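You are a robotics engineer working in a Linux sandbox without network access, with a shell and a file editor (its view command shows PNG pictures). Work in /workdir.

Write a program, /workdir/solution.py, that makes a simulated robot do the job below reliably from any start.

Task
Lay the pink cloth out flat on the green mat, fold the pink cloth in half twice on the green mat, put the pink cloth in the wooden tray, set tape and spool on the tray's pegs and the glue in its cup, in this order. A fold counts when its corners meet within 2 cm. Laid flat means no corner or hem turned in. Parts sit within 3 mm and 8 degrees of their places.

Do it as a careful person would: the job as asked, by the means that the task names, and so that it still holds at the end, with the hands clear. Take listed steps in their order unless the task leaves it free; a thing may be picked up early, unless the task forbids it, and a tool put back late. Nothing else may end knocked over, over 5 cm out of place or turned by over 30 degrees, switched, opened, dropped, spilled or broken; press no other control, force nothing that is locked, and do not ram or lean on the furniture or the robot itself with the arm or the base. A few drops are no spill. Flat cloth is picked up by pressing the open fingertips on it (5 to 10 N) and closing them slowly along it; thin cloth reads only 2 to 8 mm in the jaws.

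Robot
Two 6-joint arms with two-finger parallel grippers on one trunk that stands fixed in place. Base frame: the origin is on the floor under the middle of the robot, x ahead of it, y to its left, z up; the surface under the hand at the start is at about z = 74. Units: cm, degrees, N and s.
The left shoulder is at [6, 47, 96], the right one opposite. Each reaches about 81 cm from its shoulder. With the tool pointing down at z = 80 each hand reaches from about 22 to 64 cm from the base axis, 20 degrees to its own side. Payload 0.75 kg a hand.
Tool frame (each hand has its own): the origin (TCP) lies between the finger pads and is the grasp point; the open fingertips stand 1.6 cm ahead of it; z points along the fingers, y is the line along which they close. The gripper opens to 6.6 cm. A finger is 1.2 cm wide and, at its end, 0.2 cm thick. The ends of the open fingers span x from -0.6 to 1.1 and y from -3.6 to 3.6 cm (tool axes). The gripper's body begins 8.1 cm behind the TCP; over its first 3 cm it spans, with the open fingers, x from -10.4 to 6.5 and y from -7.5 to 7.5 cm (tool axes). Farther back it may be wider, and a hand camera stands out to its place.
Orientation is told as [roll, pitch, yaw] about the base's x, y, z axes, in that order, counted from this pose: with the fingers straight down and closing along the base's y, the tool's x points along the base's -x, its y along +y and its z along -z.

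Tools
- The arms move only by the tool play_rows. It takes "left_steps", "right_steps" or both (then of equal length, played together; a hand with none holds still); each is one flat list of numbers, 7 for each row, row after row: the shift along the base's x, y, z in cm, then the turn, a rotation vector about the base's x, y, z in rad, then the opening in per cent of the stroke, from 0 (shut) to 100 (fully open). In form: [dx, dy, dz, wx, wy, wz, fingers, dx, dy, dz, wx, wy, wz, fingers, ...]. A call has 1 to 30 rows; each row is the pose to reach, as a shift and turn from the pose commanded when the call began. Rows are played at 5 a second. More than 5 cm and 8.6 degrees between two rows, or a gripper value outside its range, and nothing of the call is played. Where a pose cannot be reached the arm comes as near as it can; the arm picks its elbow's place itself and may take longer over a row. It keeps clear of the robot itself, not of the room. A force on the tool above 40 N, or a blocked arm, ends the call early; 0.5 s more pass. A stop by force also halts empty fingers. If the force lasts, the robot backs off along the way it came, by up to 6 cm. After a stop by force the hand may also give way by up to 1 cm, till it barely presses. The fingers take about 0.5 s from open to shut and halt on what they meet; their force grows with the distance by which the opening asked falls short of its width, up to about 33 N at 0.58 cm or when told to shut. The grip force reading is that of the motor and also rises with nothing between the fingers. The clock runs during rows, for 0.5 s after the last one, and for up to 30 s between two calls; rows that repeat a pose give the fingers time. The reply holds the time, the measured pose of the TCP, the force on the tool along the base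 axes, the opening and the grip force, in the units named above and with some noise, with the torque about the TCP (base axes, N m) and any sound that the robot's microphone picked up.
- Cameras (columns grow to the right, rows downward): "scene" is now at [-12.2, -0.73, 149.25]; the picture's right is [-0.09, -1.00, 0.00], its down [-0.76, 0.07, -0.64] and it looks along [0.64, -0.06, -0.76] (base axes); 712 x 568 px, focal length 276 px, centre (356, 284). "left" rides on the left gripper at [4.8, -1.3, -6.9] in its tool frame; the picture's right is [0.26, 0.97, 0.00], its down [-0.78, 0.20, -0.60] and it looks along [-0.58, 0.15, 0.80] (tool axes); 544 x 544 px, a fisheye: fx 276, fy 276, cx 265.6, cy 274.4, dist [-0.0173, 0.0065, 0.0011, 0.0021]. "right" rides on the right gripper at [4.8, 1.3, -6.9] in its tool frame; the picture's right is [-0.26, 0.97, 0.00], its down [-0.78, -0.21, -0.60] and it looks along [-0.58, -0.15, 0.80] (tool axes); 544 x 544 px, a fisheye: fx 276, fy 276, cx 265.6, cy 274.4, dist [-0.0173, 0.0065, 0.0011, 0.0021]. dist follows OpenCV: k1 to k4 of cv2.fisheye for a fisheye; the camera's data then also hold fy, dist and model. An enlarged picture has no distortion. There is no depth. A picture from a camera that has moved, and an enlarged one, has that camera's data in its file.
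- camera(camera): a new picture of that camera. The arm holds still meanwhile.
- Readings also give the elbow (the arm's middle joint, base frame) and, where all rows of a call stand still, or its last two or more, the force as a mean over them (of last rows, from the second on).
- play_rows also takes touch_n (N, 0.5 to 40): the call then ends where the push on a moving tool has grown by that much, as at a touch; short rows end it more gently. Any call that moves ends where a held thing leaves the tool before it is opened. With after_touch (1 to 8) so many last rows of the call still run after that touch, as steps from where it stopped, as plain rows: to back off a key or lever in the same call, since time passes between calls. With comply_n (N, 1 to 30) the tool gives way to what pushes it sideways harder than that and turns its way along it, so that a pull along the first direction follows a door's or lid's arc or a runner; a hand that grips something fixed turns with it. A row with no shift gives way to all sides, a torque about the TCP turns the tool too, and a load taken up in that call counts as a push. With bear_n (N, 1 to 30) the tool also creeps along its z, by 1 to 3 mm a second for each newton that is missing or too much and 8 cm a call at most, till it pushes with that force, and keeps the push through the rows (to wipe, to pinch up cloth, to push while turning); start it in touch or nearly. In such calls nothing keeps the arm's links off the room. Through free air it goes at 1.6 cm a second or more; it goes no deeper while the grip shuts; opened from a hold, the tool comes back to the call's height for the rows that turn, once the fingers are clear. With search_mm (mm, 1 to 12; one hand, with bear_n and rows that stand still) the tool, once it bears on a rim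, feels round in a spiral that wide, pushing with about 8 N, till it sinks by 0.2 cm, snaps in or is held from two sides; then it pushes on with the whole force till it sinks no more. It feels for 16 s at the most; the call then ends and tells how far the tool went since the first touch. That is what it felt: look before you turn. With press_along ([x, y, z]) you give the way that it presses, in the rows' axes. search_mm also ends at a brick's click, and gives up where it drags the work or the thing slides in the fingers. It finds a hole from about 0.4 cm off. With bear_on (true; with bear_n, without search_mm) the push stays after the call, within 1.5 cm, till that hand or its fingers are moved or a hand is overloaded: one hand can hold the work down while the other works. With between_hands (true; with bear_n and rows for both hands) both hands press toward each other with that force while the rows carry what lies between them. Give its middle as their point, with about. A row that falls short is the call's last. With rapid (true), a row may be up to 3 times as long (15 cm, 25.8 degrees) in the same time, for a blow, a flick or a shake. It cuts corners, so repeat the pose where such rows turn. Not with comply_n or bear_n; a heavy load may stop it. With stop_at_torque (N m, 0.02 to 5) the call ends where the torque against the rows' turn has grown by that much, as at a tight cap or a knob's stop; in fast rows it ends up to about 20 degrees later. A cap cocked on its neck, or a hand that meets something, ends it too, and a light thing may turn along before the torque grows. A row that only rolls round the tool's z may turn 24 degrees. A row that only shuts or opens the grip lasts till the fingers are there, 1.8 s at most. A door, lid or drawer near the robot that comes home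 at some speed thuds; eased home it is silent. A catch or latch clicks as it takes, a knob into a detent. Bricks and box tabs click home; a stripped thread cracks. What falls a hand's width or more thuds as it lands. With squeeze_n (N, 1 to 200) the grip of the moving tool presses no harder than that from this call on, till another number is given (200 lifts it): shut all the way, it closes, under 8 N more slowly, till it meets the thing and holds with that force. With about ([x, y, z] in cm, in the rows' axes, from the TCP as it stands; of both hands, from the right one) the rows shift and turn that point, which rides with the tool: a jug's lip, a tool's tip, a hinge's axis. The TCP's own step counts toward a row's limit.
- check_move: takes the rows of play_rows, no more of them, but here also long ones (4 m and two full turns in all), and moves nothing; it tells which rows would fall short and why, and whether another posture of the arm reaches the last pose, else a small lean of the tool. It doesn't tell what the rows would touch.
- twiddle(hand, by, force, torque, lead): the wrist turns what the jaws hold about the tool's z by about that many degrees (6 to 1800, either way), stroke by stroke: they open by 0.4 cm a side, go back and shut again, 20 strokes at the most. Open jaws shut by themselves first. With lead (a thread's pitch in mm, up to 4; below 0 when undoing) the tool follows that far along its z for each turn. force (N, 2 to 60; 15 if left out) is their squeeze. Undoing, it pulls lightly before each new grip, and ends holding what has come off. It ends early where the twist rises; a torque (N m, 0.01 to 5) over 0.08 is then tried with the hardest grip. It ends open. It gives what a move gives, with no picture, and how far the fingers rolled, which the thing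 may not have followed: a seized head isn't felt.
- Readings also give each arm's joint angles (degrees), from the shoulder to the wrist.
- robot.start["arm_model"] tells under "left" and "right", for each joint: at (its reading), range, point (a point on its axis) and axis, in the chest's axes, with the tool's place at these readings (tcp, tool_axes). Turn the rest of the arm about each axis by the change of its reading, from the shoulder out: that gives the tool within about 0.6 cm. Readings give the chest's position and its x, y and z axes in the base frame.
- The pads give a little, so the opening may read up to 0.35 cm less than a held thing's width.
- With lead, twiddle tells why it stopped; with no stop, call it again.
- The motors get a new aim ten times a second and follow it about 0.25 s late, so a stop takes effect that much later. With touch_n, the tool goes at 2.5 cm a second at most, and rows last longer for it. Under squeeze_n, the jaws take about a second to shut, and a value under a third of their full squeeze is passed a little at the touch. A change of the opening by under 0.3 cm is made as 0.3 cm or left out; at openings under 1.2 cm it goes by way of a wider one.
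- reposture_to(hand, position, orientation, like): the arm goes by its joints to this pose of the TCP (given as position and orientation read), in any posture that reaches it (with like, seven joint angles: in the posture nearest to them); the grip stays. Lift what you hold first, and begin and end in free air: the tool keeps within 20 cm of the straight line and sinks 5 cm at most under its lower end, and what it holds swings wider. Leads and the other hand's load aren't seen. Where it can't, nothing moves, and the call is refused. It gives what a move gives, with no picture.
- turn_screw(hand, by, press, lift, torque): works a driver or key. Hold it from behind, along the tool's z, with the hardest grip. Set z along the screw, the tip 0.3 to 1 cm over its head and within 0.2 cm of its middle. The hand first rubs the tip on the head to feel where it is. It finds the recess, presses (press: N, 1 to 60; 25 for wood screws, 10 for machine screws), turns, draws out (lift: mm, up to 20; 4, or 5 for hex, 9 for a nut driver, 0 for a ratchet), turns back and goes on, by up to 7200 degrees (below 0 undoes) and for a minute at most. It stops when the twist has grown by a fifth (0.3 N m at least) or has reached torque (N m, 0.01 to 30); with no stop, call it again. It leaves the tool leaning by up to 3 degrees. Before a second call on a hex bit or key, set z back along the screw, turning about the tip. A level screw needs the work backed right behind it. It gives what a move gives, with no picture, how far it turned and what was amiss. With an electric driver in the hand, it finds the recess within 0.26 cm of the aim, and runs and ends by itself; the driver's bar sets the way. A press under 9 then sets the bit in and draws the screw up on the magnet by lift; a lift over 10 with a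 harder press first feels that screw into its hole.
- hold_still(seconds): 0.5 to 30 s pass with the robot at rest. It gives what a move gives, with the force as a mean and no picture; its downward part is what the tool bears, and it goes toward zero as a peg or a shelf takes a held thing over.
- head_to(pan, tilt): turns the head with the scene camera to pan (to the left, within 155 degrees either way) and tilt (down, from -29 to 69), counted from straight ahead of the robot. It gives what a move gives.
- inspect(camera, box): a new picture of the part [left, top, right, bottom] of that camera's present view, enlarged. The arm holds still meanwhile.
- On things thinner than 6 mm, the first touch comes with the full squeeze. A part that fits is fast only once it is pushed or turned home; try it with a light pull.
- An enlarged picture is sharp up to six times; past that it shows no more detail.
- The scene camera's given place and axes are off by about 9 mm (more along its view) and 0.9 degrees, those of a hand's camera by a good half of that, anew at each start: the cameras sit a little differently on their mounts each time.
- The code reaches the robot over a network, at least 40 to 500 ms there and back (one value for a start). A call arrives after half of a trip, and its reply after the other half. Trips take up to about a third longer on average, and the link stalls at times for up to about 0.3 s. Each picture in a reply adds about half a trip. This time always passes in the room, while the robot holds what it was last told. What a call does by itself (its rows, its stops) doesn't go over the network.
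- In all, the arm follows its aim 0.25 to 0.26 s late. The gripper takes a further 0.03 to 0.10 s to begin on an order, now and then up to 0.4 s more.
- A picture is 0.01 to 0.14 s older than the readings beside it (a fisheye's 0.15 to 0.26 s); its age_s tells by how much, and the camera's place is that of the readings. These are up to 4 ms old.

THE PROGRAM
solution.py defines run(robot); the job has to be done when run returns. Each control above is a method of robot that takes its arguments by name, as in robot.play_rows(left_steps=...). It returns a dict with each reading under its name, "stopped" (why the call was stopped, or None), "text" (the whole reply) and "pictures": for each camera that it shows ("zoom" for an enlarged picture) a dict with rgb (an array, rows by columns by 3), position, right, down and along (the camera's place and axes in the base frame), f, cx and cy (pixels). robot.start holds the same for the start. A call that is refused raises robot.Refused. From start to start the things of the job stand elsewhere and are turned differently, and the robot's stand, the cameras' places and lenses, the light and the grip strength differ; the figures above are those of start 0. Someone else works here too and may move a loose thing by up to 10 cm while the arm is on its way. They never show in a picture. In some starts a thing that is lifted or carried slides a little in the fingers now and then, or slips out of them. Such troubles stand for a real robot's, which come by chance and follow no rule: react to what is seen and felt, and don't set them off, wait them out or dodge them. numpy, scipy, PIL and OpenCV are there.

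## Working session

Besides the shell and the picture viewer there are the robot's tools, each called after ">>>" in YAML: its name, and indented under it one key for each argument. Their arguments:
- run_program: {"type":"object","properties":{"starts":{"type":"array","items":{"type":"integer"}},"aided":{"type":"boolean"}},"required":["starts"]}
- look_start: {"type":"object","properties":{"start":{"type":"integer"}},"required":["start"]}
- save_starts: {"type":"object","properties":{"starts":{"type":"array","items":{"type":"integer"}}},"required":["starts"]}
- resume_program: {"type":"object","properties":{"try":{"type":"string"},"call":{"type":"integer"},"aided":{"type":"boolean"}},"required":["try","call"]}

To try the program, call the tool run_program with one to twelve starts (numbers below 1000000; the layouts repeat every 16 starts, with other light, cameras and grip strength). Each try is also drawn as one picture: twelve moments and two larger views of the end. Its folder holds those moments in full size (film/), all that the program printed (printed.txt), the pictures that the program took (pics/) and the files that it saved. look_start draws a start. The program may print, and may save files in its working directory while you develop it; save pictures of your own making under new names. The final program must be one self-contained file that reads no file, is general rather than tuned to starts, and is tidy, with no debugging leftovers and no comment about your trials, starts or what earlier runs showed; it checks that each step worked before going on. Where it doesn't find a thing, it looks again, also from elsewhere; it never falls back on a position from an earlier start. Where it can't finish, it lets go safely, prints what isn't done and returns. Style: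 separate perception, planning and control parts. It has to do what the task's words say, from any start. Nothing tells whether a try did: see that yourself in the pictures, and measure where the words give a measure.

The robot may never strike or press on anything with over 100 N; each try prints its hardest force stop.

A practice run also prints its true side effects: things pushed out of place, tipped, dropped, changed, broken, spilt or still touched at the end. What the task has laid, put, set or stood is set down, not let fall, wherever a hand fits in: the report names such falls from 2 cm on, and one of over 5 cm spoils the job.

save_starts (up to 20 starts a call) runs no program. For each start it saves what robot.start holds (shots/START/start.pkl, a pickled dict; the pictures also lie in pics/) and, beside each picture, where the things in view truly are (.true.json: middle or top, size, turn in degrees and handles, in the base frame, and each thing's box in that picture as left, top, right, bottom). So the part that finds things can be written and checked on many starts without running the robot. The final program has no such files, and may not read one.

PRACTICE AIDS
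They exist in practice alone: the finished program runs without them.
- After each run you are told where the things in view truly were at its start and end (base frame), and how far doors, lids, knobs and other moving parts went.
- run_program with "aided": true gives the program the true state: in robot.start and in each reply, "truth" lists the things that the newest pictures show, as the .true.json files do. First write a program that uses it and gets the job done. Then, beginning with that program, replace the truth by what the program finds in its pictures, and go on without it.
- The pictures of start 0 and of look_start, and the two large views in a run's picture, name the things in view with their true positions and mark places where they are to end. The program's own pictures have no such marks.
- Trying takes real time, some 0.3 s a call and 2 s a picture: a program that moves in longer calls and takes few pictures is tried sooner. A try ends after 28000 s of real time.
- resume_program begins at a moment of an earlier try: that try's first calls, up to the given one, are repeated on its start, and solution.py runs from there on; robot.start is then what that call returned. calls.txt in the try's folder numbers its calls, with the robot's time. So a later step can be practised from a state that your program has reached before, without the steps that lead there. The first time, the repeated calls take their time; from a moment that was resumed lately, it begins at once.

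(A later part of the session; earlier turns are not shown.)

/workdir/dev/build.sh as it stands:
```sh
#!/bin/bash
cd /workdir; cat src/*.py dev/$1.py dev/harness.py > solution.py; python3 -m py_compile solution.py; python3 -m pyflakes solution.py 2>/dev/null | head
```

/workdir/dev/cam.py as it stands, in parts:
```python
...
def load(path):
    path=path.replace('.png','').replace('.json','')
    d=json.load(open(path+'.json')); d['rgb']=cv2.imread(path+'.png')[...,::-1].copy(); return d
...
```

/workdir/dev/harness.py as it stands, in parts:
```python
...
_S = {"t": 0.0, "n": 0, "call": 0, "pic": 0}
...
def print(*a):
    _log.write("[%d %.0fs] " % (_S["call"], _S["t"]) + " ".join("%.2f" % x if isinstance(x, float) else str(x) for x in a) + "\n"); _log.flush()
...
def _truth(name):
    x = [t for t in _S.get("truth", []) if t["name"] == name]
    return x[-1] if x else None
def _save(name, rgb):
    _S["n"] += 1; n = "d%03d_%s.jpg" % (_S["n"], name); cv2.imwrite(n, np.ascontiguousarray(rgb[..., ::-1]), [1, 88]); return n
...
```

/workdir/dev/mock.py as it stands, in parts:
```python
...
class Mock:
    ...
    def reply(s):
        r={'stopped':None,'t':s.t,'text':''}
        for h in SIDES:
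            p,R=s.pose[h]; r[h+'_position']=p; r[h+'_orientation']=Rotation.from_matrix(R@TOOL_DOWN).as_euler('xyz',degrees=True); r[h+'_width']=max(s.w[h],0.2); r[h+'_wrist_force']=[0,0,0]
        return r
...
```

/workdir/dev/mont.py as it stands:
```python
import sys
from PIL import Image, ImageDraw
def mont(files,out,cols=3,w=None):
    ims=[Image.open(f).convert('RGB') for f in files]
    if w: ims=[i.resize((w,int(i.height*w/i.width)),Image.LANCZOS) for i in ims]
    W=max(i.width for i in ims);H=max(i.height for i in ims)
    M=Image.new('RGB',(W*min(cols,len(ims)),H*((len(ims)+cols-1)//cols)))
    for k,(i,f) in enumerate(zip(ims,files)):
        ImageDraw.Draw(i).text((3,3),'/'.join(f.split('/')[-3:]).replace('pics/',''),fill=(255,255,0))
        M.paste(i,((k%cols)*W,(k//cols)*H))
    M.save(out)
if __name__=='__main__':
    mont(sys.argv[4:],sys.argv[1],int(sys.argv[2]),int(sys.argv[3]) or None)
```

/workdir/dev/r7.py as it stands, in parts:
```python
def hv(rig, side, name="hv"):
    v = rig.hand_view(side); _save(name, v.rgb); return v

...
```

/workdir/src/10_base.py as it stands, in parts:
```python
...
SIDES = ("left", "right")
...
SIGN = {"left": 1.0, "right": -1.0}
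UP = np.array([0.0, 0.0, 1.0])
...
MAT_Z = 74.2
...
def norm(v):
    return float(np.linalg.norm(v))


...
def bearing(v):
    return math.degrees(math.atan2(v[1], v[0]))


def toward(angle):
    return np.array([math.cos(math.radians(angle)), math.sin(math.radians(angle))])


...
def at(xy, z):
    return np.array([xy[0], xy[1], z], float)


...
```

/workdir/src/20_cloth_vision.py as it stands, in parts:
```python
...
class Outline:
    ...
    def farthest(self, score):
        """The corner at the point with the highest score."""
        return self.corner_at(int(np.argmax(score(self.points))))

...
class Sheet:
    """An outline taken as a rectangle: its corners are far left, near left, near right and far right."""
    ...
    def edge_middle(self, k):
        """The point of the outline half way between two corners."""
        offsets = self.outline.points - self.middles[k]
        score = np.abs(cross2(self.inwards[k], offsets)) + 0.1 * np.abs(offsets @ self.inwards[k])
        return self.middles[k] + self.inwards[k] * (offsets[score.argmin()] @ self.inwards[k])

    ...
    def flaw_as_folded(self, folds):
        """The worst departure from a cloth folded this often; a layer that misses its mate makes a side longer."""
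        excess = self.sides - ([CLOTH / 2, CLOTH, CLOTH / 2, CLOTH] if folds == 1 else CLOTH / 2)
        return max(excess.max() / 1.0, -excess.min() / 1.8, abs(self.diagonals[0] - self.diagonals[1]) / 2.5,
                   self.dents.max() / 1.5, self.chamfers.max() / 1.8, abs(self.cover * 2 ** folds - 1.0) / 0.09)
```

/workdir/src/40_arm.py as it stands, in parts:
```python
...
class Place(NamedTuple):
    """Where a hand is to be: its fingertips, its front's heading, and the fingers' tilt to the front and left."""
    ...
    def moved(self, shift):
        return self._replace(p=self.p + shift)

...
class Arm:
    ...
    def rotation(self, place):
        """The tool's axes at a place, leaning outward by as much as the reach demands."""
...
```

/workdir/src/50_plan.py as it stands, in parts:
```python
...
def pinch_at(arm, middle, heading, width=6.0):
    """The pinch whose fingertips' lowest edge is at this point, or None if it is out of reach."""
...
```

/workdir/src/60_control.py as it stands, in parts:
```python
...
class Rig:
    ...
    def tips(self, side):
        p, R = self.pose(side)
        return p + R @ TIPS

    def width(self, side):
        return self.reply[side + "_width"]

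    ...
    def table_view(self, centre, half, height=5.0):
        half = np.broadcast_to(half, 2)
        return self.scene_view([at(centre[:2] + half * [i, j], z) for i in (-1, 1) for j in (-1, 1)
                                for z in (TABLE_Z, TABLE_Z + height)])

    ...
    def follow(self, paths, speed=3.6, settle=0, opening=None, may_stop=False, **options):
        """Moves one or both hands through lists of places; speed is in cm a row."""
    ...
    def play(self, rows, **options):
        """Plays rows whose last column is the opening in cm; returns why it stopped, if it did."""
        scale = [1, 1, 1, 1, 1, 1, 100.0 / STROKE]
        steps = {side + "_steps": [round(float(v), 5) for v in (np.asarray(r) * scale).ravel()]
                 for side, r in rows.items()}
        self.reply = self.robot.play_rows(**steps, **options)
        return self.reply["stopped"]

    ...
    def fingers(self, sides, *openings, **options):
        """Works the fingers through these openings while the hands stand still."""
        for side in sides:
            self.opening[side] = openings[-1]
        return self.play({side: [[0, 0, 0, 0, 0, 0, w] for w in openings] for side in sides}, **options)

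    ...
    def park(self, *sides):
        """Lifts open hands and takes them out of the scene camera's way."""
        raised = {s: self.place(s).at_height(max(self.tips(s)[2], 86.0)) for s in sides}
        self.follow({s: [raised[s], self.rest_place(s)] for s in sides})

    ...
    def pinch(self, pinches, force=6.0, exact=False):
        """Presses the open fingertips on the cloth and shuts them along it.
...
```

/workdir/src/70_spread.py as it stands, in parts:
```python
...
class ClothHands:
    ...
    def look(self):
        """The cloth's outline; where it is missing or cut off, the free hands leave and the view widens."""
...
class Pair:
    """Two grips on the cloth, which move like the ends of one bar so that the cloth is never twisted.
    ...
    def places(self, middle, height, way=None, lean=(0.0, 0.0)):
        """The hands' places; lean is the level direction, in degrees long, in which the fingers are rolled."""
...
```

```bash
cd /workdir; sed -n '212,239p' dev/r4.py | cut -c1-200; python3 dev/mont.py /tmp/m.png 5 320 $(ls runs/028_start7/d*hv.jpg | head -5) $(ls runs/029_start7/d*hv.jpg | head -3) $(ls runs/030_start7/d*hv.jpg | head -2)
```

```text
def scoop(w, roll=45.0, force=5.0, width=3.0, inset=2.0, steps=(2.0, 2.0, 2.0)):
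    rig = w.rig; o, far, near, down, left = sheet(w); spots = {}
    for s in SIDES:
        way = -SIGN[s] * left; a = near[s].xy - down * inset - way * 1.2; r = -SIGN[s] * roll
        c = at(way * math.cos(math.radians(roll)), math.sin(math.radians(roll)))
        spots[s] = Place(at(a, MAT_Z + 0.7) + c * width / 2, bearing(-down), 0.0, r)
    go2(rig, {s: p.moved(8 * UP) for s, p in spots.items()}, spots, opening=width, settle=2)
    for s in SIDES: rig.reach(s, spots[s], 0.2)
    for d in steps:
        rig.press({s: -SIGN[s] * left * d for s in SIDES}, force, width); [hv(rig, s) for s in SIDES]; print([rig.tips(s) - spots[s].p for s in SIDES])
    rig.fingers(SIDES, 2.0, 1.0, 0.0, 0.0); [hv(rig, s) for s in SIDES]; print("width", [rig.width(s) for s in SIDES])
    both(rig, 7 * UP, speed=1.0, may_stop=True); [hv(rig, s) for s in SIDES]; print("width", [rig.width(s) for s in SIDES])

def scoop1(w, s, point, way, roll=35.0, width=3.5, run=4.0, force=2.0, front=1, pics=True, rise=0.0):
    """front=1: the hand's front is to the right of way"""
    rig = w.rig; c = at(way * math.cos(math.radians(roll)), math.sin(math.radians(roll)))
    spot = Place(at(point - way * 1.3, MAT_Z + 0.7) + c * width / 2, bearing(way) - 90.0 * front, 0.0, roll * front)
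    rig.go(s, spot.moved(8 * UP), spot, opening=width, settle=2); rig.reach(s, spot, 0.2)
    rig.press({s: way * (run - rise)}, force, width); print("scoop", rig.tips(s) - spot.p, rig.reply[s + "_wrist_force"])
    if pics: hv(rig, s)
    if rise:
        rig.go(s, rig.place(s).moved(at(way * rise, 0.6)), speed=0.6)
        if pics: hv(rig, s)
    rig.fingers([s], 2.0, 1.0, 0.0, 0.0); print("width", rig.width(s)); w.grips[s] = None
    rig.go(s, rig.place(s).moved(at(way * 0.5, 3.0)), speed=1.0); print("width", rig.width(s))
    if pics: hv(rig, s)
    return spot
ls: cannot access 'runs/028_start7/d*hv.jpg': No such file or directory
ls: cannot access 'runs/029_start7/d*hv.jpg': No such file or directory
ls: cannot access 'runs/030_start7/d*hv.jpg': No such file or directory
Traceback (most recent call last):
  File "/workdir/dev/mont.py", line 13, in <module>
    mont(sys.argv[4:],sys.argv[1],int(sys.argv[2]),int(sys.argv[3]) or None)
    ~~~~^^^^^^^^^^^^^^^^^^^^^^^^^^^^^^^^^^^^^^^^^^^^^^^^^^^^^^^^^^^^^^^^^^^^
  File "/workdir/dev/mont.py", line 6, in mont
    W=max(i.width for i in ims);H=max(i.height for i in ims)
ValueError: max() iterable argument is empty
```

View /tmp/m.png

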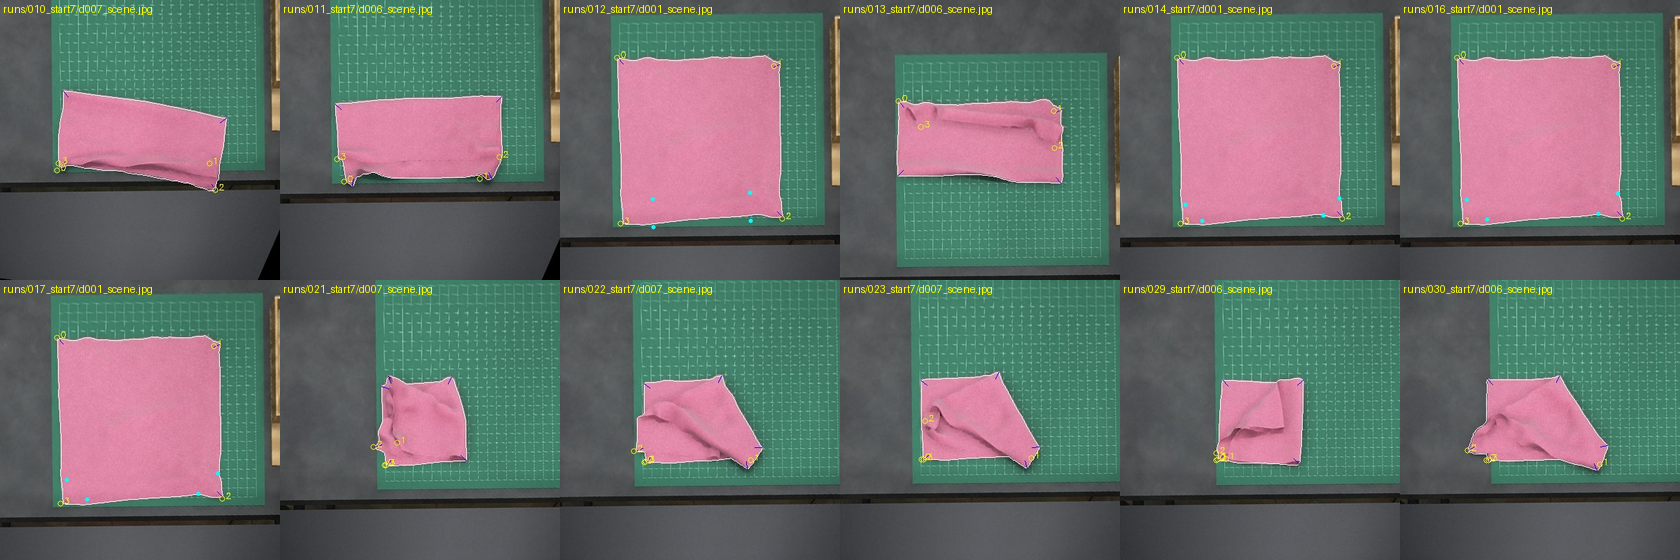

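```bash
cd /workdir; ls runs/027_start7/d* runs/028_start7/d* runs/029_start7/d* | sed 's/runs.//;s/_start7//' | tr '\n' ' '; cut -c1-150 runs/027_start7/log.txt runs/028_start7/log.txt | grep -v look; python3 dev/mont.py /tmp/m.png 5 320 $(ls runs/028_start7/d*left*.jpg | head -5) $(ls runs/028_start7/d*right*.jpg | head -5) $(ls runs/027_start7/d*right*.jpg | head -5)
```

```text
027/d001_scene.jpg 027/d002_hvl.jpg 027/d003_hvr.jpg 027/d004_hvl.jpg 027/d005_hvr.jpg 027/d006_hvl.jpg 027/d007_hvr.jpg 027/d008_hvl.jpg 027/d009_hvr.jpg 027/d010_hvl.jpg 027/d011_hvr.jpg 028/d001_scene.jpg 028/d002_hvl.jpg 028/d003_hvr.jpg 028/d004_hvl.jpg 028/d005_hvr.jpg 028/d006_hvl.jpg 028/d007_hvr.jpg 028/d008_hvl.jpg 028/d009_hvr.jpg 028/d010_hvl.jpg 028/d011_hvr.jpg 029/d001_scene.jpg 029/d002_hvr.jpg 029/d003_hvr.jpg 029/d004_scene.jpg 029/d005_hvr.jpg 029/d006_scene.jpg [1 204s] scoop(w,48.0)
[6 215s]    STOP stopped in row 19 (right hand): the force on the tool passed its limit at 40 N (the readings are from after the stop); the commanded 
[8 215s] [array([ 0.2, -1.6, -0.3]), array([ 0.4,  0.1, -0.6])]
[11 220s] [array([ 0.5, -3.3, -0.3]), array([-0.1,  2.1, -0.5])]
[14 226s] [array([ 0.6, -5.3, -0.3]), array([-0.1,  4.1, -0.6])]
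[17 233s] width [0.21, 0.21]
[20 236s] width [0.21, 0.21]
[20 236s] real time 84
[1 204s] scoop(w,25.0)
[10 218s] [array([ 0.1, -2.5, -0.4]), array([ 0.1,  1.7, -0.7])]
[13 223s] [array([ 0.7, -4.5, -0.4]), array([ 0. ,  3.5, -0.7])]
[16 228s] [array([ 0.8, -6.5, -0.4]), array([-0.1,  5.9, -0.7])]
[19 236s] width [0.21, 0.36]
[22 238s] width [0.21, 0.34]
[22 238s] real time 81ls: cannot access 'runs/028_start7/d*left*.jpg': No such file or directory
ls: cannot access 'runs/028_start7/d*right*.jpg': No such file or directory
ls: cannot access 'runs/027_start7/d*right*.jpg': No such file or directory
Traceback (most recent call last):
  File "/workdir/dev/mont.py", line 13, in <module>
    mont(sys.argv[4:],sys.argv[1],int(sys.argv[2]),int(sys.argv[3]) or None)
    ~~~~^^^^^^^^^^^^^^^^^^^^^^^^^^^^^^^^^^^^^^^^^^^^^^^^^^^^^^^^^^^^^^^^^^^^
  File "/workdir/dev/mont.py", line 6, in mont
    W=max(i.width for i in ims);H=max(i.height for i in ims)
ValueError: max() iterable argument is empty
```

View /tmp/m.png

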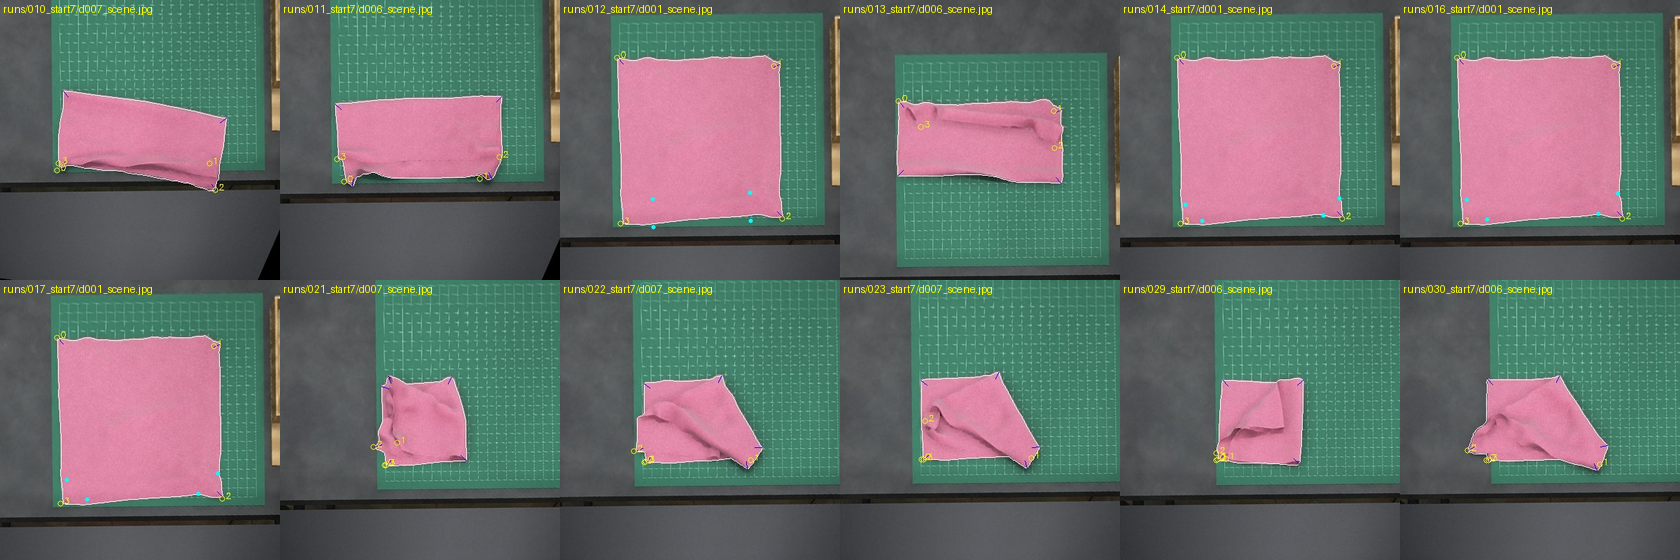

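```bash
cd /workdir; rm /tmp/m.png; python3 dev/mont.py /tmp/m.png 5 320 runs/027_start7/d*hvl.jpg runs/027_start7/d*hvr.jpg runs/028_start7/d*hvr.jpg
```

```text
(no output)
```

View /tmp/m.png

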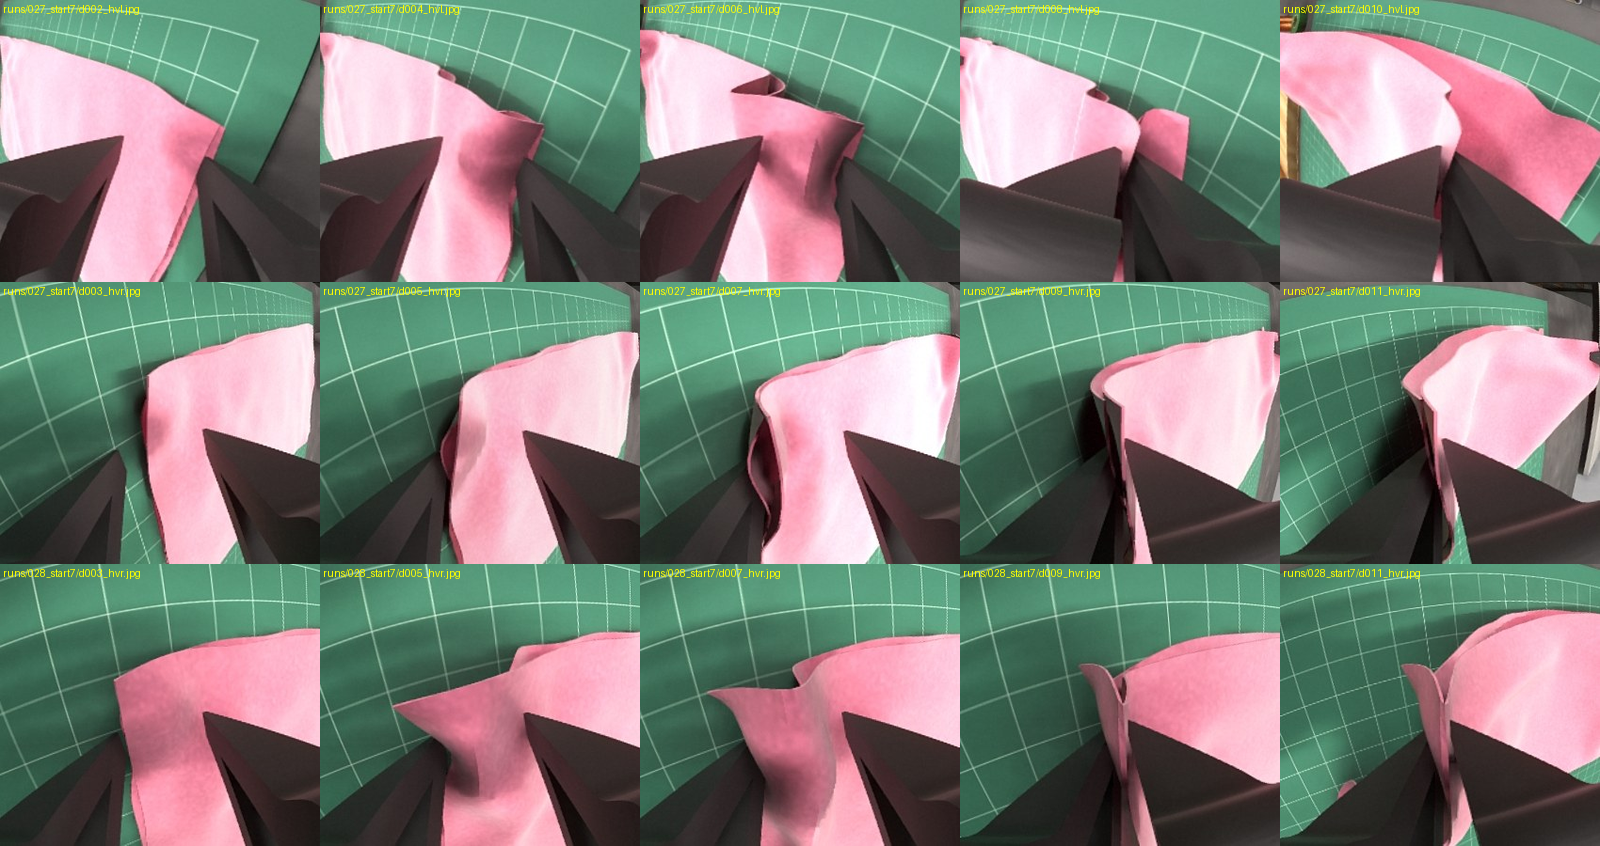

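```bash
cd /workdir; python3 - <<'E'
import pickle
d=pickle.load(open('shots/0/start.pkl','rb')); print(d['arm_model']['left']['range'])
E
cat >> dev/r7.py <<'E'

def blade(arm, point, way, roll, width, front, z=0.0, tilt=0.0):
    """lower fingertip's outer edge at point"""
    place = Place(at(point, MAT_Z + z), bearing(way) - 90.0 * front, tilt, roll * front)
    R = arm.rotation(place)
    return place.moved(R[:, 1] * np.sign(R[2, 1]) * (width / 2 + 0.2) + 0.6 * abs(R[2, 0]) * UP)

def sc(w, x, rolls, runs, force=2.0, width=2.5, speed=0.6, close=True, gap=1.3):
    rig = w.rig; o = w.look(); pts, ways = {}, {}
    for s in SIDES:
        pts[s] = o.farthest(lambda p: SIGN[s] * p[:, 1] - 5 * np.abs(p[:, 0] - x)).xy; ways[s] = np.array([0.0, -SIGN[s]])
    def B(d, roll, z=0.0): return {s: blade(rig.arms[s], pts[s] + d * ways[s], ways[s], roll, width, -SIGN[s], z) for s in SIDES}
    def go(*steps, **k): return rig.follow({s: [x[s] for x in steps] for s in SIDES}, **k)
    go(B(-gap, rolls[0], 5.0), B(-gap, rolls[0], 0.6), opening=width, settle=1)
    rig.fingers(SIDES, *[width] * 8, bear_n=force, press_along=[0, 0, -1])
    z = {s: rig.tips(s) - B(-gap, rolls[0])[s].p for s in SIDES}
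    steps = [{s: p.moved(z[s][2] * UP) for s, p in B(d, r).items()} for d, r in zip(runs, rolls)]
    r = go(*steps, speed=speed, bear_n=force, press_along=[0, 0, -1], may_stop=True)
    print("SC", x, rolls, runs, force, "touch", list(z.values()), "end", [rig.tips(s) - steps[-1][s].p for s in SIDES], [rig.reply[s + "_wrist_force"] for s in SIDES])
    for s in SIDES: hv(rig, s, s[0] + "hv")
    if close:
        rig.fingers(SIDES, 1.0, 0.0, 0.0); print("   width", [rig.width(s) for s in SIDES], rig.empty)
        rig.fingers(SIDES, width)
    go(B(-2.5, rolls[-1], 1.5), B(-6, rolls[-1], 6.0), speed=1.5)
E
dev/build.sh r7; echo 'sc(w,37,(50,),(2.2,)), sc(w,42,(58,),(2.2,),1.0), sc(w,47,(20,55,55),(0.6,1.4,2.6)), sc(w,52,(40,),(2.2,),4.0), fin(w)' > dev/queue
```

```text
[[-175.0, 175.0], [-104.0, 70.0], [0.0, 0.0], [2.0, 178.0], [-175.0, 175.0], [-105.0, 126.0], [-175.0, 175.0]]
```

>>> resume_program:
  try: "049_start3"
  call: 97
  aided: true

```text
start 3: the program ran to its end; ended at 276 s after 12 calls; force stops 1, the hardest at 40 N; side effects: kit tray is still touched; picture: runs/051_start3/film.png
truly, at the start (base frame, cm): pink cloth middle [55.5, 30.5, 76.4], its own corners [[46.3, 37.8, 74.1], [49.5, 27.9, 76.2], [46.9, 21.9, 74.4], [62.0, 33.1, 77.7]], 19% lying open; green mat top [49.0, -10.0, 74.2], turned -90.0 degrees; wooden tray top [56.0, -47.0, 74.5], turned -90.0 degrees; narrow green tape roll middle [28.9, -39.4, 74.8], turned -175.0 degrees; copper wire spool middle [28.7, -46.6, 76.0], turned 172.0 degrees; small white glue bottle middle [39.8, -63.7, 78.7], turned 152.0 degrees; wooden tray middle [51.5, -47.0, 75.7], turned -90.0 degrees
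truly, at the end (base frame, cm): pink cloth middle [45.7, -7.6, 74.3], its own corners [[62.4, 10.9, 74.3], [63.0, -22.7, 74.3], [29.2, -25.7, 75.1], [28.1, 7.7, 74.9]], 98% lying open; green mat top [49.0, -10.0, 74.2], turned -90.0 degrees; narrow green tape roll middle [28.9, -39.4, 74.8], turned -175.0 degrees; copper wire spool middle [28.7, -46.6, 76.0], turned 172.0 degrees; small white glue bottle middle [39.8, -63.7, 78.7], turned 152.0 degrees; wooden tray middle [51.5, -47.0, 75.7], turned -90.0 degrees
EXC e Trouble(stopped)
<run_path>.Trouble: stopped in row 6 (right hand): the force on the tool passed its limit at 40 N (the readings are from after the stop); the commanded pose is now the measured one
```

```bash
cd /workdir; rm /tmp/m.png; grep -v " look " runs/051_start3/log.txt | cut -c1-250; python3 dev/mont.py /tmp/m.png 4 330 runs/051_start3/d*lhv.jpg runs/051_start3/d*rhv.jpg
```

```text
[1 259s] sc(w,37,(50,),(2.2,)), sc(w,42,(58,),(2.2,),1.0), sc(w,47,(20,55,55),(0.6,1.4,2.6)), sc(w,52,(40,),(2.2,),4.0), fin(w)
[4 266s]    pull ('left', 'right') span 36.5 [[-5.0, 3.6, 4.8], [-4.7, 0.2, 4.5]] [2.42, 2.46]
[5 268s] SC 37 (50,) (2.2,) 2.00 touch [array([-0.64,  0.42,  0.12]), array([-0.58, -0.16,  0.71])] end [array([-0.02,  0.16,  0.32]), array([ 0.03, -0.16, -0.36])] [[-4.7, 3.7, 4.6], [-4.6, -2.0, 3.8]]
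[8 270s]    width [0.0, 0.0] {'left': 0.0, 'right': 0.0}
[12 276s]    STOP stopped in row 6 (right hand): the force on the tool passed its limit at 40 N (the readings are from after the stop); the commanded pose is now the measured one
[12 276s] Traceback (most recent call last):
  File "solution.py", line 1999, in run
    try: _run(_Robot(robot))
         ~~~~^^^^^^^^^^^^^^^
  File "solution.py", line 1886, in run
    rig = _restore(robot, "049"); w = Spreader(rig); print(q[0]); eval(q[0])
                                                                  ~~~~^^^^^^
  File "<string>", line 1, in <module>
  File "solution.py", line 1900, in sc
    go(B(-gap, rolls[0], 5.0), B(-gap, rolls[0], 0.6), opening=width, settle=1)
    ~~^^^^^^^^^^^^^^^^^^^^^^^^^^^^^^^^^^^^^^^^^^^^^^^^^^^^^^^^^^^^^^^^^^^^^^^^^
  File "solution.py", line 1899, in go
    def go(*steps, **k): return rig.follow({s: [x[s] for x in steps] for s in SIDES}, **k)
                                ~~~~~~~~~~^^^^^^^^^^^^^^^^^^^^^^^^^^^^^^^^^^^^^^^^^^^^^^^^
  File "solution.py", line 1097, in follow
    raise Trouble(stopped)
<run_path>.Trouble: stopped in row 6 (right hand): the force on the tool passed its limit at 40 N (the readings are from after the stop); the commanded pose is now the measured one

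[12 276s] real time 28
```

View /tmp/m.png

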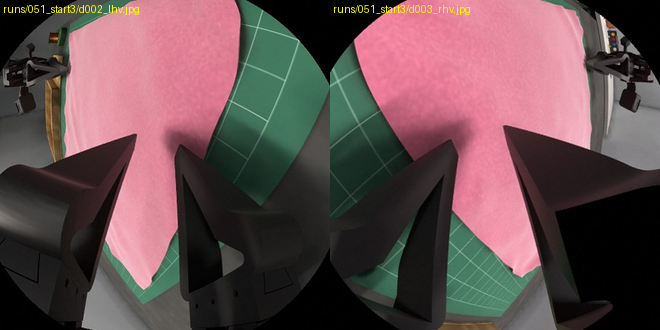

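```bash
cd /workdir; python3 - <<'E'
s=open('dev/r7.py').read()
i=s.index('def sc(')
s=s[:i]+'''def sc(w, x, rolls, runs, force=2.0, width=6.6, speed=0.6, gap=1.3, tilt=0.0, s="left"):
    rig = w.rig; o = w.look(); pt = o.farthest(lambda p: SIGN[s] * p[:, 1] - 5 * np.abs(p[:, 0] - x)).xy; way = np.array([0.0, -SIGN[s]])
    def B(d, roll, z=0.0): return blade(rig.arms[s], pt + d * way, way, roll, width, -SIGN[s], z, tilt)
    rig.go(s, B(-gap, rolls[0], 5.0), B(-gap, rolls[0], 0.4), opening=width, settle=1)
    rig.play({s: [[0, 0, 0, 0, 0, 0, width]] * 12}, bear_n=force, press_along=[0, 0, -1])
    z = rig.tips(s) - B(-gap, rolls[0]).p; print("SC", x, rolls, runs, force, tilt, "touch", z, rig.reply[s + "_wrist_force"])
    for k, (d, r) in enumerate(zip(runs, rolls)):
        z0 = (rig.tips(s) - rig.aim[s].p)[2] + rig.aim[s].p[2] - B(0, abs(rig.aim[s].roll)).p[2]
        rig.go(s, B(d, r, z0), speed=speed, bear_n=force, press_along=[0, 0, -1], may_stop=True)
        print("    at", d, rig.tips(s) - B(d, r).p, rig.reply[s + "_wrist_force"])
    hv(rig, s, s[0] + "hv")
    rig.go(s, B(-2.5, rolls[-1], 0.5), B(-6, rolls[-1], 6.0), speed=1.5, may_stop=True)
'''
open('dev/r7.py','w').write(s)
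E
dev/build.sh r7; echo 'sc(w,35,(48,48),(0.4,2.2),5.0), sc(w,39,(48,48),(0.4,2.2),10.0), sc(w,43,(20,55,55),(0.6,1.4,2.6),5.0), sc(w,47,(38,38),(0.4,2.2),5.0), sc(w,51,(58,58),(0.4,2.2),6.0), sc(w,55,(48,48),(0.4,2.2),5.0,tilt=20.0), fin(w)' > dev/queue
```

```text
(no output)
```

>>> resume_program:
  try: "049_start3"
  call: 97
  aided: true

```text
start 3: the program ran to its end; ended at 337 s after 46 calls; force stops 2, the hardest at 40 N; side effects: none; picture: runs/052_start3/film.png
truly, at the start (base frame, cm): pink cloth middle [55.5, 30.5, 76.4], its own corners [[46.3, 37.8, 74.1], [49.5, 27.9, 76.2], [46.9, 21.9, 74.4], [62.0, 33.1, 77.7]], 19% lying open; green mat top [49.0, -10.0, 74.2], turned -90.0 degrees; wooden tray top [56.0, -47.0, 74.5], turned -90.0 degrees; narrow green tape roll middle [28.9, -39.4, 74.8], turned -175.0 degrees; copper wire spool middle [28.7, -46.6, 76.0], turned 172.0 degrees; small white glue bottle middle [39.8, -63.7, 78.7], turned 152.0 degrees; wooden tray middle [51.5, -47.0, 75.7], turned -90.0 degrees
truly, at the end (base frame, cm): pink cloth middle [45.8, -7.8, 74.3], its own corners [[62.1, 10.8, 74.3], [63.0, -22.7, 74.3], [29.2, -25.8, 75.1], [28.4, 7.7, 75.0]], 97% lying open; green mat top [49.0, -10.0, 74.2], turned -90.0 degrees; wooden tray top [56.0, -47.0, 74.5], turned -90.0 degrees; narrow green tape roll middle [28.9, -39.4, 74.8], turned -175.0 degrees; copper wire spool middle [28.7, -46.6, 76.0], turned 172.0 degrees; small white glue bottle middle [39.8, -63.7, 78.7], turned 152.0 degrees; wooden tray middle [51.5, -47.0, 75.7], turned -90.0 degrees
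```

```bash
cd /workdir; rm /tmp/m.png; grep -v " look " runs/052_start3/log.txt | cut -c1-150; python3 dev/mont.py /tmp/m.png 3 400 runs/052_start3/d*lhv.jpg
```

```text
[1 259s] sc(w,35,(48,48),(0.4,2.2),5.0), sc(w,39,(48,48),(0.4,2.2),10.0), sc(w,43,(20,55,55),(0.6,1.4,2.6),5.0), sc(w,47,(38,38),(0.4,2.2),5.0), sc(w,
[4 266s] SC 35 (48, 48) (0.4, 2.2) 5.00 0.00 touch [-0.62  0.45  0.09] [-4.8, 7.2, 9.1]
[5 268s]     at 0.40 [0.36 0.36 0.13] [-3.9, 3.8, 3.1]
[6 270s]    STOP stopped in row 4 (left hand): the force on the tool passed its limit at 40 N (the readings are from after the stop); the commanded po
[6 270s]     at 2.20 [0.5  1.49 0.12] [-0.1, 1.5, 2.5]
[11 278s] SC 39 (48, 48) (0.4, 2.2) 10.00 0.00 touch [ 0.2  -0.19  0.16] [-9.0, 9.5, 13.8]
[12 279s]     at 0.40 [0.66 1.01 0.11] [-10.6, 15.2, 14.9]
[13 281s]    STOP stopped in row 4 (left hand): the force on the tool passed its limit at 40 N (the readings are from after the stop); the commanded p
[13 281s]     at 2.20 [1.11 2.03 0.12] [0.2, 0.1, 2.0]
[18 290s] SC 43 (20, 55, 55) (0.6, 1.4, 2.6) 5.00 0.00 touch [-0.32  0.03  0.04] [-0.2, 1.8, 8.1]
[19 291s]     at 0.60 [0.4  0.67 0.04] [-10.2, 10.3, 9.5]
[20 293s]     at 1.40 [1.   0.57 0.2 ] [-0.8, 6.6, 7.2]
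[21 294s]     at 2.60 [0.94 0.66 0.15] [-2.6, 6.4, 4.0]
[26 303s] SC 47 (38, 38) (0.4, 2.2) 5.00 0.00 touch [-0.01  0.02  0.11] [0.9, 1.5, 7.5]
[27 304s]     at 0.40 [0.66 0.59 0.11] [-7.8, 9.1, 7.4]
[28 306s]     at 2.20 [0.56 0.59 0.09] [-4.4, 6.4, 3.5]
[33 315s] SC 51 (58, 58) (0.4, 2.2) 6.00 0.00 touch [ 0.26 -0.34  0.19] [-9.9, 4.9, 8.9]
[34 316s]     at 0.40 [0.61 1.07 0.16] [-10.0, 7.1, 8.2]
[35 318s]     at 2.20 [0.95 0.94 0.18] [-6.1, 5.8, 2.9]
[40 327s] SC 55 (48, 48) (0.4, 2.2) 5.00 20.00 touch [-0.16  0.15  0.11] [-1.6, 1.4, 7.3]
[41 328s]     at 0.40 [0.96 1.05 0.14] [-8.9, 7.4, 7.9]
[42 330s]     at 2.20 [0.24 0.13 0.13] [-5.4, 5.1, 3.8]
[46 336s]   flat? False flaw 1.55 cover 0.976 sides [34.58 34.88 35.05 34.14] diag [49.21 48.83] dents [0.26 0.51 1.66 0.35] cham [0.36 1.52 0.79 2.17
[46 336s] real time 101
```

View /tmp/m.png

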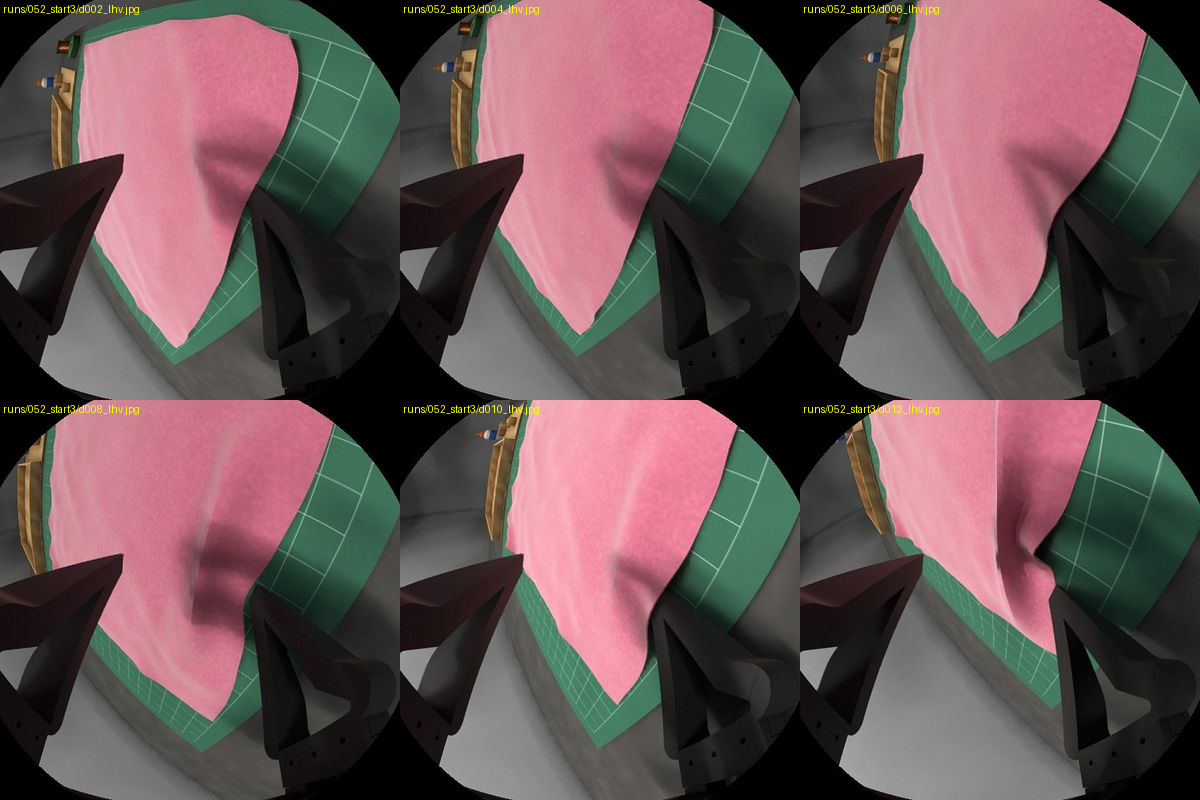

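```bash
cd /workdir; cat >> dev/r7.py <<'E'

def tc(rig, text, save=True):
    v = rig.table_view(np.array([44.0, -5.0]), (20.0, 24.0), 18.0)
    if save: _save("wide", v.rgb)
    c = np.array(_truth("pink cloth")["own_corners"]) + at(_S["shift"], -74.3); o = _S["order"]; c = c[o]
    print("  TC", text, "far-near L", c[0] - c[1], "R", c[3] - c[2], "nearL", c[1], "nearR", c[2], "tips", [(rig.tips(s) - [0, 0, 74.3]).round(1) for s in SIDES])

def f1(w, inset=1.6, width=6.0, force=6.0, drag=6.0, roll=28.0, stretch=0.0, pics=True, way=1.0):
    rig = w.rig; sh = Sheet(w.look(), rig.mat)
    c = np.array(_truth("pink cloth")["own_corners"])[:, :2] + _S["shift"]; _S["order"] = [int(np.argmin(np.linalg.norm(c - p, axis=1))) for p in sh.corners]
    pins = {s: pinch_at(rig.arms[s], sh.edge_middle(k) + inset * sh.inwards[k], bearing(sh.inwards[k]), width) for s, k in (("left", 0), ("right", 2))}
    rig.follow({s: [p.place.moved(8 * UP)] for s, p in pins.items()}, opening=width)
    tc(rig, "flat", False); rig.pinch(pins, force); tc(rig, "pinched", False)
    if pics: [hv(rig, s) for s in SIDES]
    pair = Pair(rig); pair.span += stretch; H = 14.5; back = -way * toward(rig.mat.yaw); end = np.array([41.0, pair.middle[1]]) - back * 7.2; lean = roll * back
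    pair.follow(pair.places(pair.middle, 8.0, pair.way), speed=2.5, settle=1); tc(rig, "8 up", False)
    pair.follow(pair.places(pair.middle, H + 3.8, pair.way), speed=2.5, settle=3); tc(rig, "hang", pics)
    if pics: [hv(rig, s) for s in SIDES]
    pair.follow(pair.places(end + (H + drag) * back, H + 2.5), speed=2.5, settle=3); tc(rig, "start", False)
    pair.follow(pair.places(end + (drag + 8) * back, 10.4, None, lean / 2), speed=2.0, settle=1); tc(rig, "half", pics)
    pair.follow(pair.places(end + (drag + 1.5) * back, 3.8, None, lean), speed=2.0, settle=1); tc(rig, "low", False)
    pair.follow(pair.places(end, 1.1, None, lean), speed=2.0, settle=1); tc(rig, "end", pics)
    rig.fingers(SIDES, 2.5)
    pair.follow(*[{s: rig.place(s).moved(at(-2.5 * back, rise)) for s in SIDES} for rise in (2.5, 8.0)], speed=1.5)
    rig.park(*SIDES); tc(rig, "free"); Sheet(w.look(), rig.mat).flaw_as_folded(1)
E
dev/build.sh r7; printf 'f1(w)\nf1(w,stretch=1.5,inset=2.5)\n' > dev/queue
```

```text
(no output)
```

>>> resume_program:
  try: "049_start7"
  call: 63
  aided: true

```text
start 7: the program ran to its end; ended at 195 s after 28 calls; force stops 0; side effects: none; picture: runs/053_start7/film.png
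truly, at the start (base frame, cm): pink cloth middle [47.5, 32.1, 76.5], its own corners [[36.7, 33.5, 74.3], [43.6, 27.7, 74.1], [43.6, 23.8, 74.6], [50.9, 37.3, 74.1]], 20% lying open; green mat top [49.0, -10.0, 74.2], turned -90.0 degrees; wooden tray top [56.0, -47.0, 74.5], turned -90.0 degrees; narrow green tape roll middle [29.9, -39.7, 74.8], turned -175.0 degrees; copper wire spool middle [30.6, -46.9, 76.0], turned 172.0 degrees; small white glue bottle middle [30.0, -54.9, 78.7], turned -167.0 degrees; wooden tray middle [51.5, -47.0, 75.7], turned -90.0 degrees
truly, at the end (base frame, cm): pink cloth middle [41.3, -6.1, 74.4], its own corners [[35.0, 12.4, 74.8], [33.7, 11.3, 75.7], [32.9, -23.8, 74.9], [32.5, -22.3, 74.3]], 52% lying open; green mat top [49.0, -10.0, 74.2], turned -90.0 degrees; wooden tray top [56.0, -47.0, 74.5], turned -90.0 degrees; narrow green tape roll middle [29.9, -39.7, 74.8], turned -175.0 degrees; copper wire spool middle [30.6, -46.9, 76.0], turned 172.0 degrees; small white glue bottle middle [30.0, -54.9, 78.7], turned -167.0 degrees; wooden tray middle [51.5, -47.0, 75.7], turned -90.0 degrees
```

>>> resume_program:
  try: "049_start7"
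  call: 63
  aided: true

```text
start 7: the program ran to its end; ended at 192 s after 28 calls; force stops 0; side effects: none; picture: runs/054_start7/film.png
truly, at the start (base frame, cm): pink cloth middle [47.5, 32.1, 76.5], its own corners [[36.7, 33.5, 74.3], [43.6, 27.7, 74.1], [43.6, 23.8, 74.6], [50.9, 37.3, 74.1]], 20% lying open; green mat top [49.0, -10.0, 74.2], turned -90.0 degrees; wooden tray top [56.0, -47.0, 74.5], turned -90.0 degrees; narrow green tape roll middle [29.9, -39.7, 74.8], turned -175.0 degrees; copper wire spool middle [30.6, -46.9, 76.0], turned 172.0 degrees; small white glue bottle middle [30.0, -54.9, 78.7], turned -167.0 degrees; wooden tray middle [51.5, -47.0, 75.7], turned -90.0 degrees
truly, at the end (base frame, cm): pink cloth middle [41.2, -6.5, 74.3], its own corners [[33.2, 11.4, 75.2], [33.5, 11.1, 75.0], [33.0, -24.0, 74.4], [32.5, -23.2, 74.3]], 51% lying open; green mat top [49.0, -10.0, 74.2], turned -90.0 degrees; wooden tray top [56.0, -47.0, 74.5], turned -90.0 degrees; narrow green tape roll middle [29.9, -39.7, 74.8], turned -175.0 degrees; copper wire spool middle [30.6, -46.9, 76.0], turned 172.0 degrees; small white glue bottle middle [30.0, -54.9, 78.7], turned -167.0 degrees; wooden tray middle [51.5, -47.0, 75.7], turned -90.0 degrees
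```

```bash
cd /workdir; rm /tmp/m.png; grep -h "TC\|pinch " runs/05[34]_start7/log.txt | cut -d']' -f2- | cut -c1-200; python3 dev/mont.py /tmp/m.png 4 400 runs/053_start7/d00[2-9]*
```

```text
   TC flat far-near L [35.3  0.  -0.2] R [34.1 -0.7  0.3] nearL [27.25 12.89  0.2 ] nearR [ 28.35 -21.51   0.  ] tips [array([44.4, 11.3,  7.6]), array([ 45.4, -20.5,   7.6])]
   pinch left [44.62 10.9 ] head -90 tilt 0 swing 0.00 err [-0.46  0.01  0.15] roll 0.1 w 0.26 F [-4.7, 3.7, 8.7]
   pinch right [ 45.63 -20.37] head 90 tilt 0 swing 0.00 err [-0.35 -0.34  0.15] roll -0.3 w 0.21 F [0.0, -0.4, 8.3]
   TC pinched far-near L [30.1 -0.4 -0.1] R [30.2 -1.   0. ] nearL [30.05 13.29  0.1 ] nearR [ 30.05 -21.51   0.  ] tips [array([44.2, 10.9,  0.1]), array([ 45.3, -20.7,   0.1])]
   TC 8 up far-near L [23.8 -0.6 -0.1] R [24.4 -1.   0. ] nearL [33.05 13.49  0.1 ] nearR [ 32.65 -21.21   0.  ] tips [array([44.1, 11. ,  7.1]), array([ 45.1, -20.8,   7.5])]
   TC hang far-near L [-0.9 -1.5 -1.1] R [ 0.4 -1.8  0.1] nearL [43.25 13.99  4.2 ] nearR [ 45.85 -20.51   2.4 ] tips [array([44.3, 10.9, 18.3]), array([ 45.6, -20.6,  18.1])]
   TC start far-near L [-0.9 -1.6 -1. ] R [ 0.8 -1.8  0.1] nearL [26.25 13.79  3.2 ] nearR [ 27.35 -20.91   2.  ] tips [array([27.6, 10.7, 17.3]), array([ 27.9, -20.8,  17.6])]
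   TC half far-near L [-1.  -1.2  0.8] R [ 0.9 -1.8  0.5] nearL [29.35 13.79  0.6 ] nearR [ 28.05 -20.61   0.  ] tips [array([34.3, 11.1, 10.4]), array([ 34.4, -20.6,  10.4])]
   TC low far-near L [-1.1 -1.2  0.8] R [ 1.  -1.9  0.7] nearL [29.55 13.79  0.6 ] nearR [ 28.05 -20.51   0.  ] tips [array([40.2, 11.1,  3.6]), array([ 40.6, -20.9,   3.5])]
   TC end far-near L [-1.3 -1.1  0.9] R [ 0.4 -1.5  0.6] nearL [34.65 14.29  0.5 ] nearR [ 32.15 -20.41   0.  ] tips [array([48.4, 11. ,  0.8]), array([ 48.2, -20.7,   0.5])]
   TC free far-near L [-1.3 -1.1  0.9] R [ 0.4 -1.5  0.6] nearL [34.65 14.29  0.5 ] nearR [ 32.15 -20.41   0.  ] tips [array([33. , 43.2, 29.2]), array([ 33.1, -43.2,  29. ])]
   TC flat far-near L [35.3  0.  -0.2] R [34.1 -0.7  0.3] nearL [27.25 12.89  0.2 ] nearR [ 28.35 -21.51   0.  ] tips [array([44.4, 10.5,  7.5]), array([ 45.3, -19.7,   7.5])]
   pinch left [44.62 10.  ] head -90 tilt 0 swing 0.00 err [-0.3   0.06  0.1 ] roll 0.4 w 0.21 F [-3.6, 3.4, 8.9]
   pinch right [ 45.63 -19.4 ] head 90 tilt 0 swing 0.00 err [-0.32 -0.16  0.16] roll -0.2 w 0.21 F [-1.9, -1.4, 8.5]
   TC pinched far-near L [31.1 -0.1 -0.1] R [30.5 -0.5  0. ] nearL [28.95 13.09  0.1 ] nearR [ 30.05 -21.81   0.  ] tips [array([44.3, 10.1,  0. ]), array([ 45.3, -19.6,   0.1])]
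   TC 8 up far-near L [24.3  0.3 -0.1] R [23.6  0.   0. ] nearL [31.95 12.59  0.1 ] nearR [ 33.25 -21.91   0.  ] tips [array([44.3, 10.9,  7.1]), array([ 45.3, -20.3,   7.5])]
   TC hang far-near L [ 0.5 -0.5  0.8] R [ 0.6 -0.7  0.1] nearL [42.95 13.29  2.3 ] nearR [ 44.85 -21.41   2.3 ] tips [array([44.3, 10.7, 18.4]), array([ 45.6, -20.2,  18. ])]
   TC start far-near L [ 0.3 -0.4  0.8] R [ 0.6 -0.8  0. ] nearL [25.95 12.79  1.  ] nearR [ 26.75 -21.81   2.  ] tips [array([27.5, 10.5, 17.1]), array([ 27.8, -20.4,  17.6])]
   TC half far-near L [ 1.2 -0.3 -0.2] R [ 1.3 -0.9  0.2] nearL [27.05 12.89  0.2 ] nearR [ 28.05 -21.51   0.  ] tips [array([34.2, 10.8, 10.4]), array([ 34.4, -20.3,  10.4])]
   TC low far-near L [ 1.1 -0.1 -0.3] R [ 1.2 -0.9  0.4] nearL [27.35 12.79  0.6 ] nearR [ 28.05 -21.51   0.  ] tips [array([40.1, 10.8,  3.6]), array([ 40.5, -20.3,   3.5])]
   TC end far-near L [ 0.3 -0.3 -0.3] R [ 0.4 -0.8  0.1] nearL [32.85 13.39  0.9 ] nearR [ 32.15 -21.31   0.  ] tips [array([48.5, 10.8,  0.9]), array([ 48.3, -20.3,   0.5])]
   TC free far-near L [ 0.3 -0.3 -0.2] R [ 0.5 -0.8  0.1] nearL [32.85 13.29  0.9 ] nearR [ 32.15 -21.31   0.  ] tips [array([33.2, 43.2, 29.3]), array([ 33.1, -43.3,  28.9])]
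```

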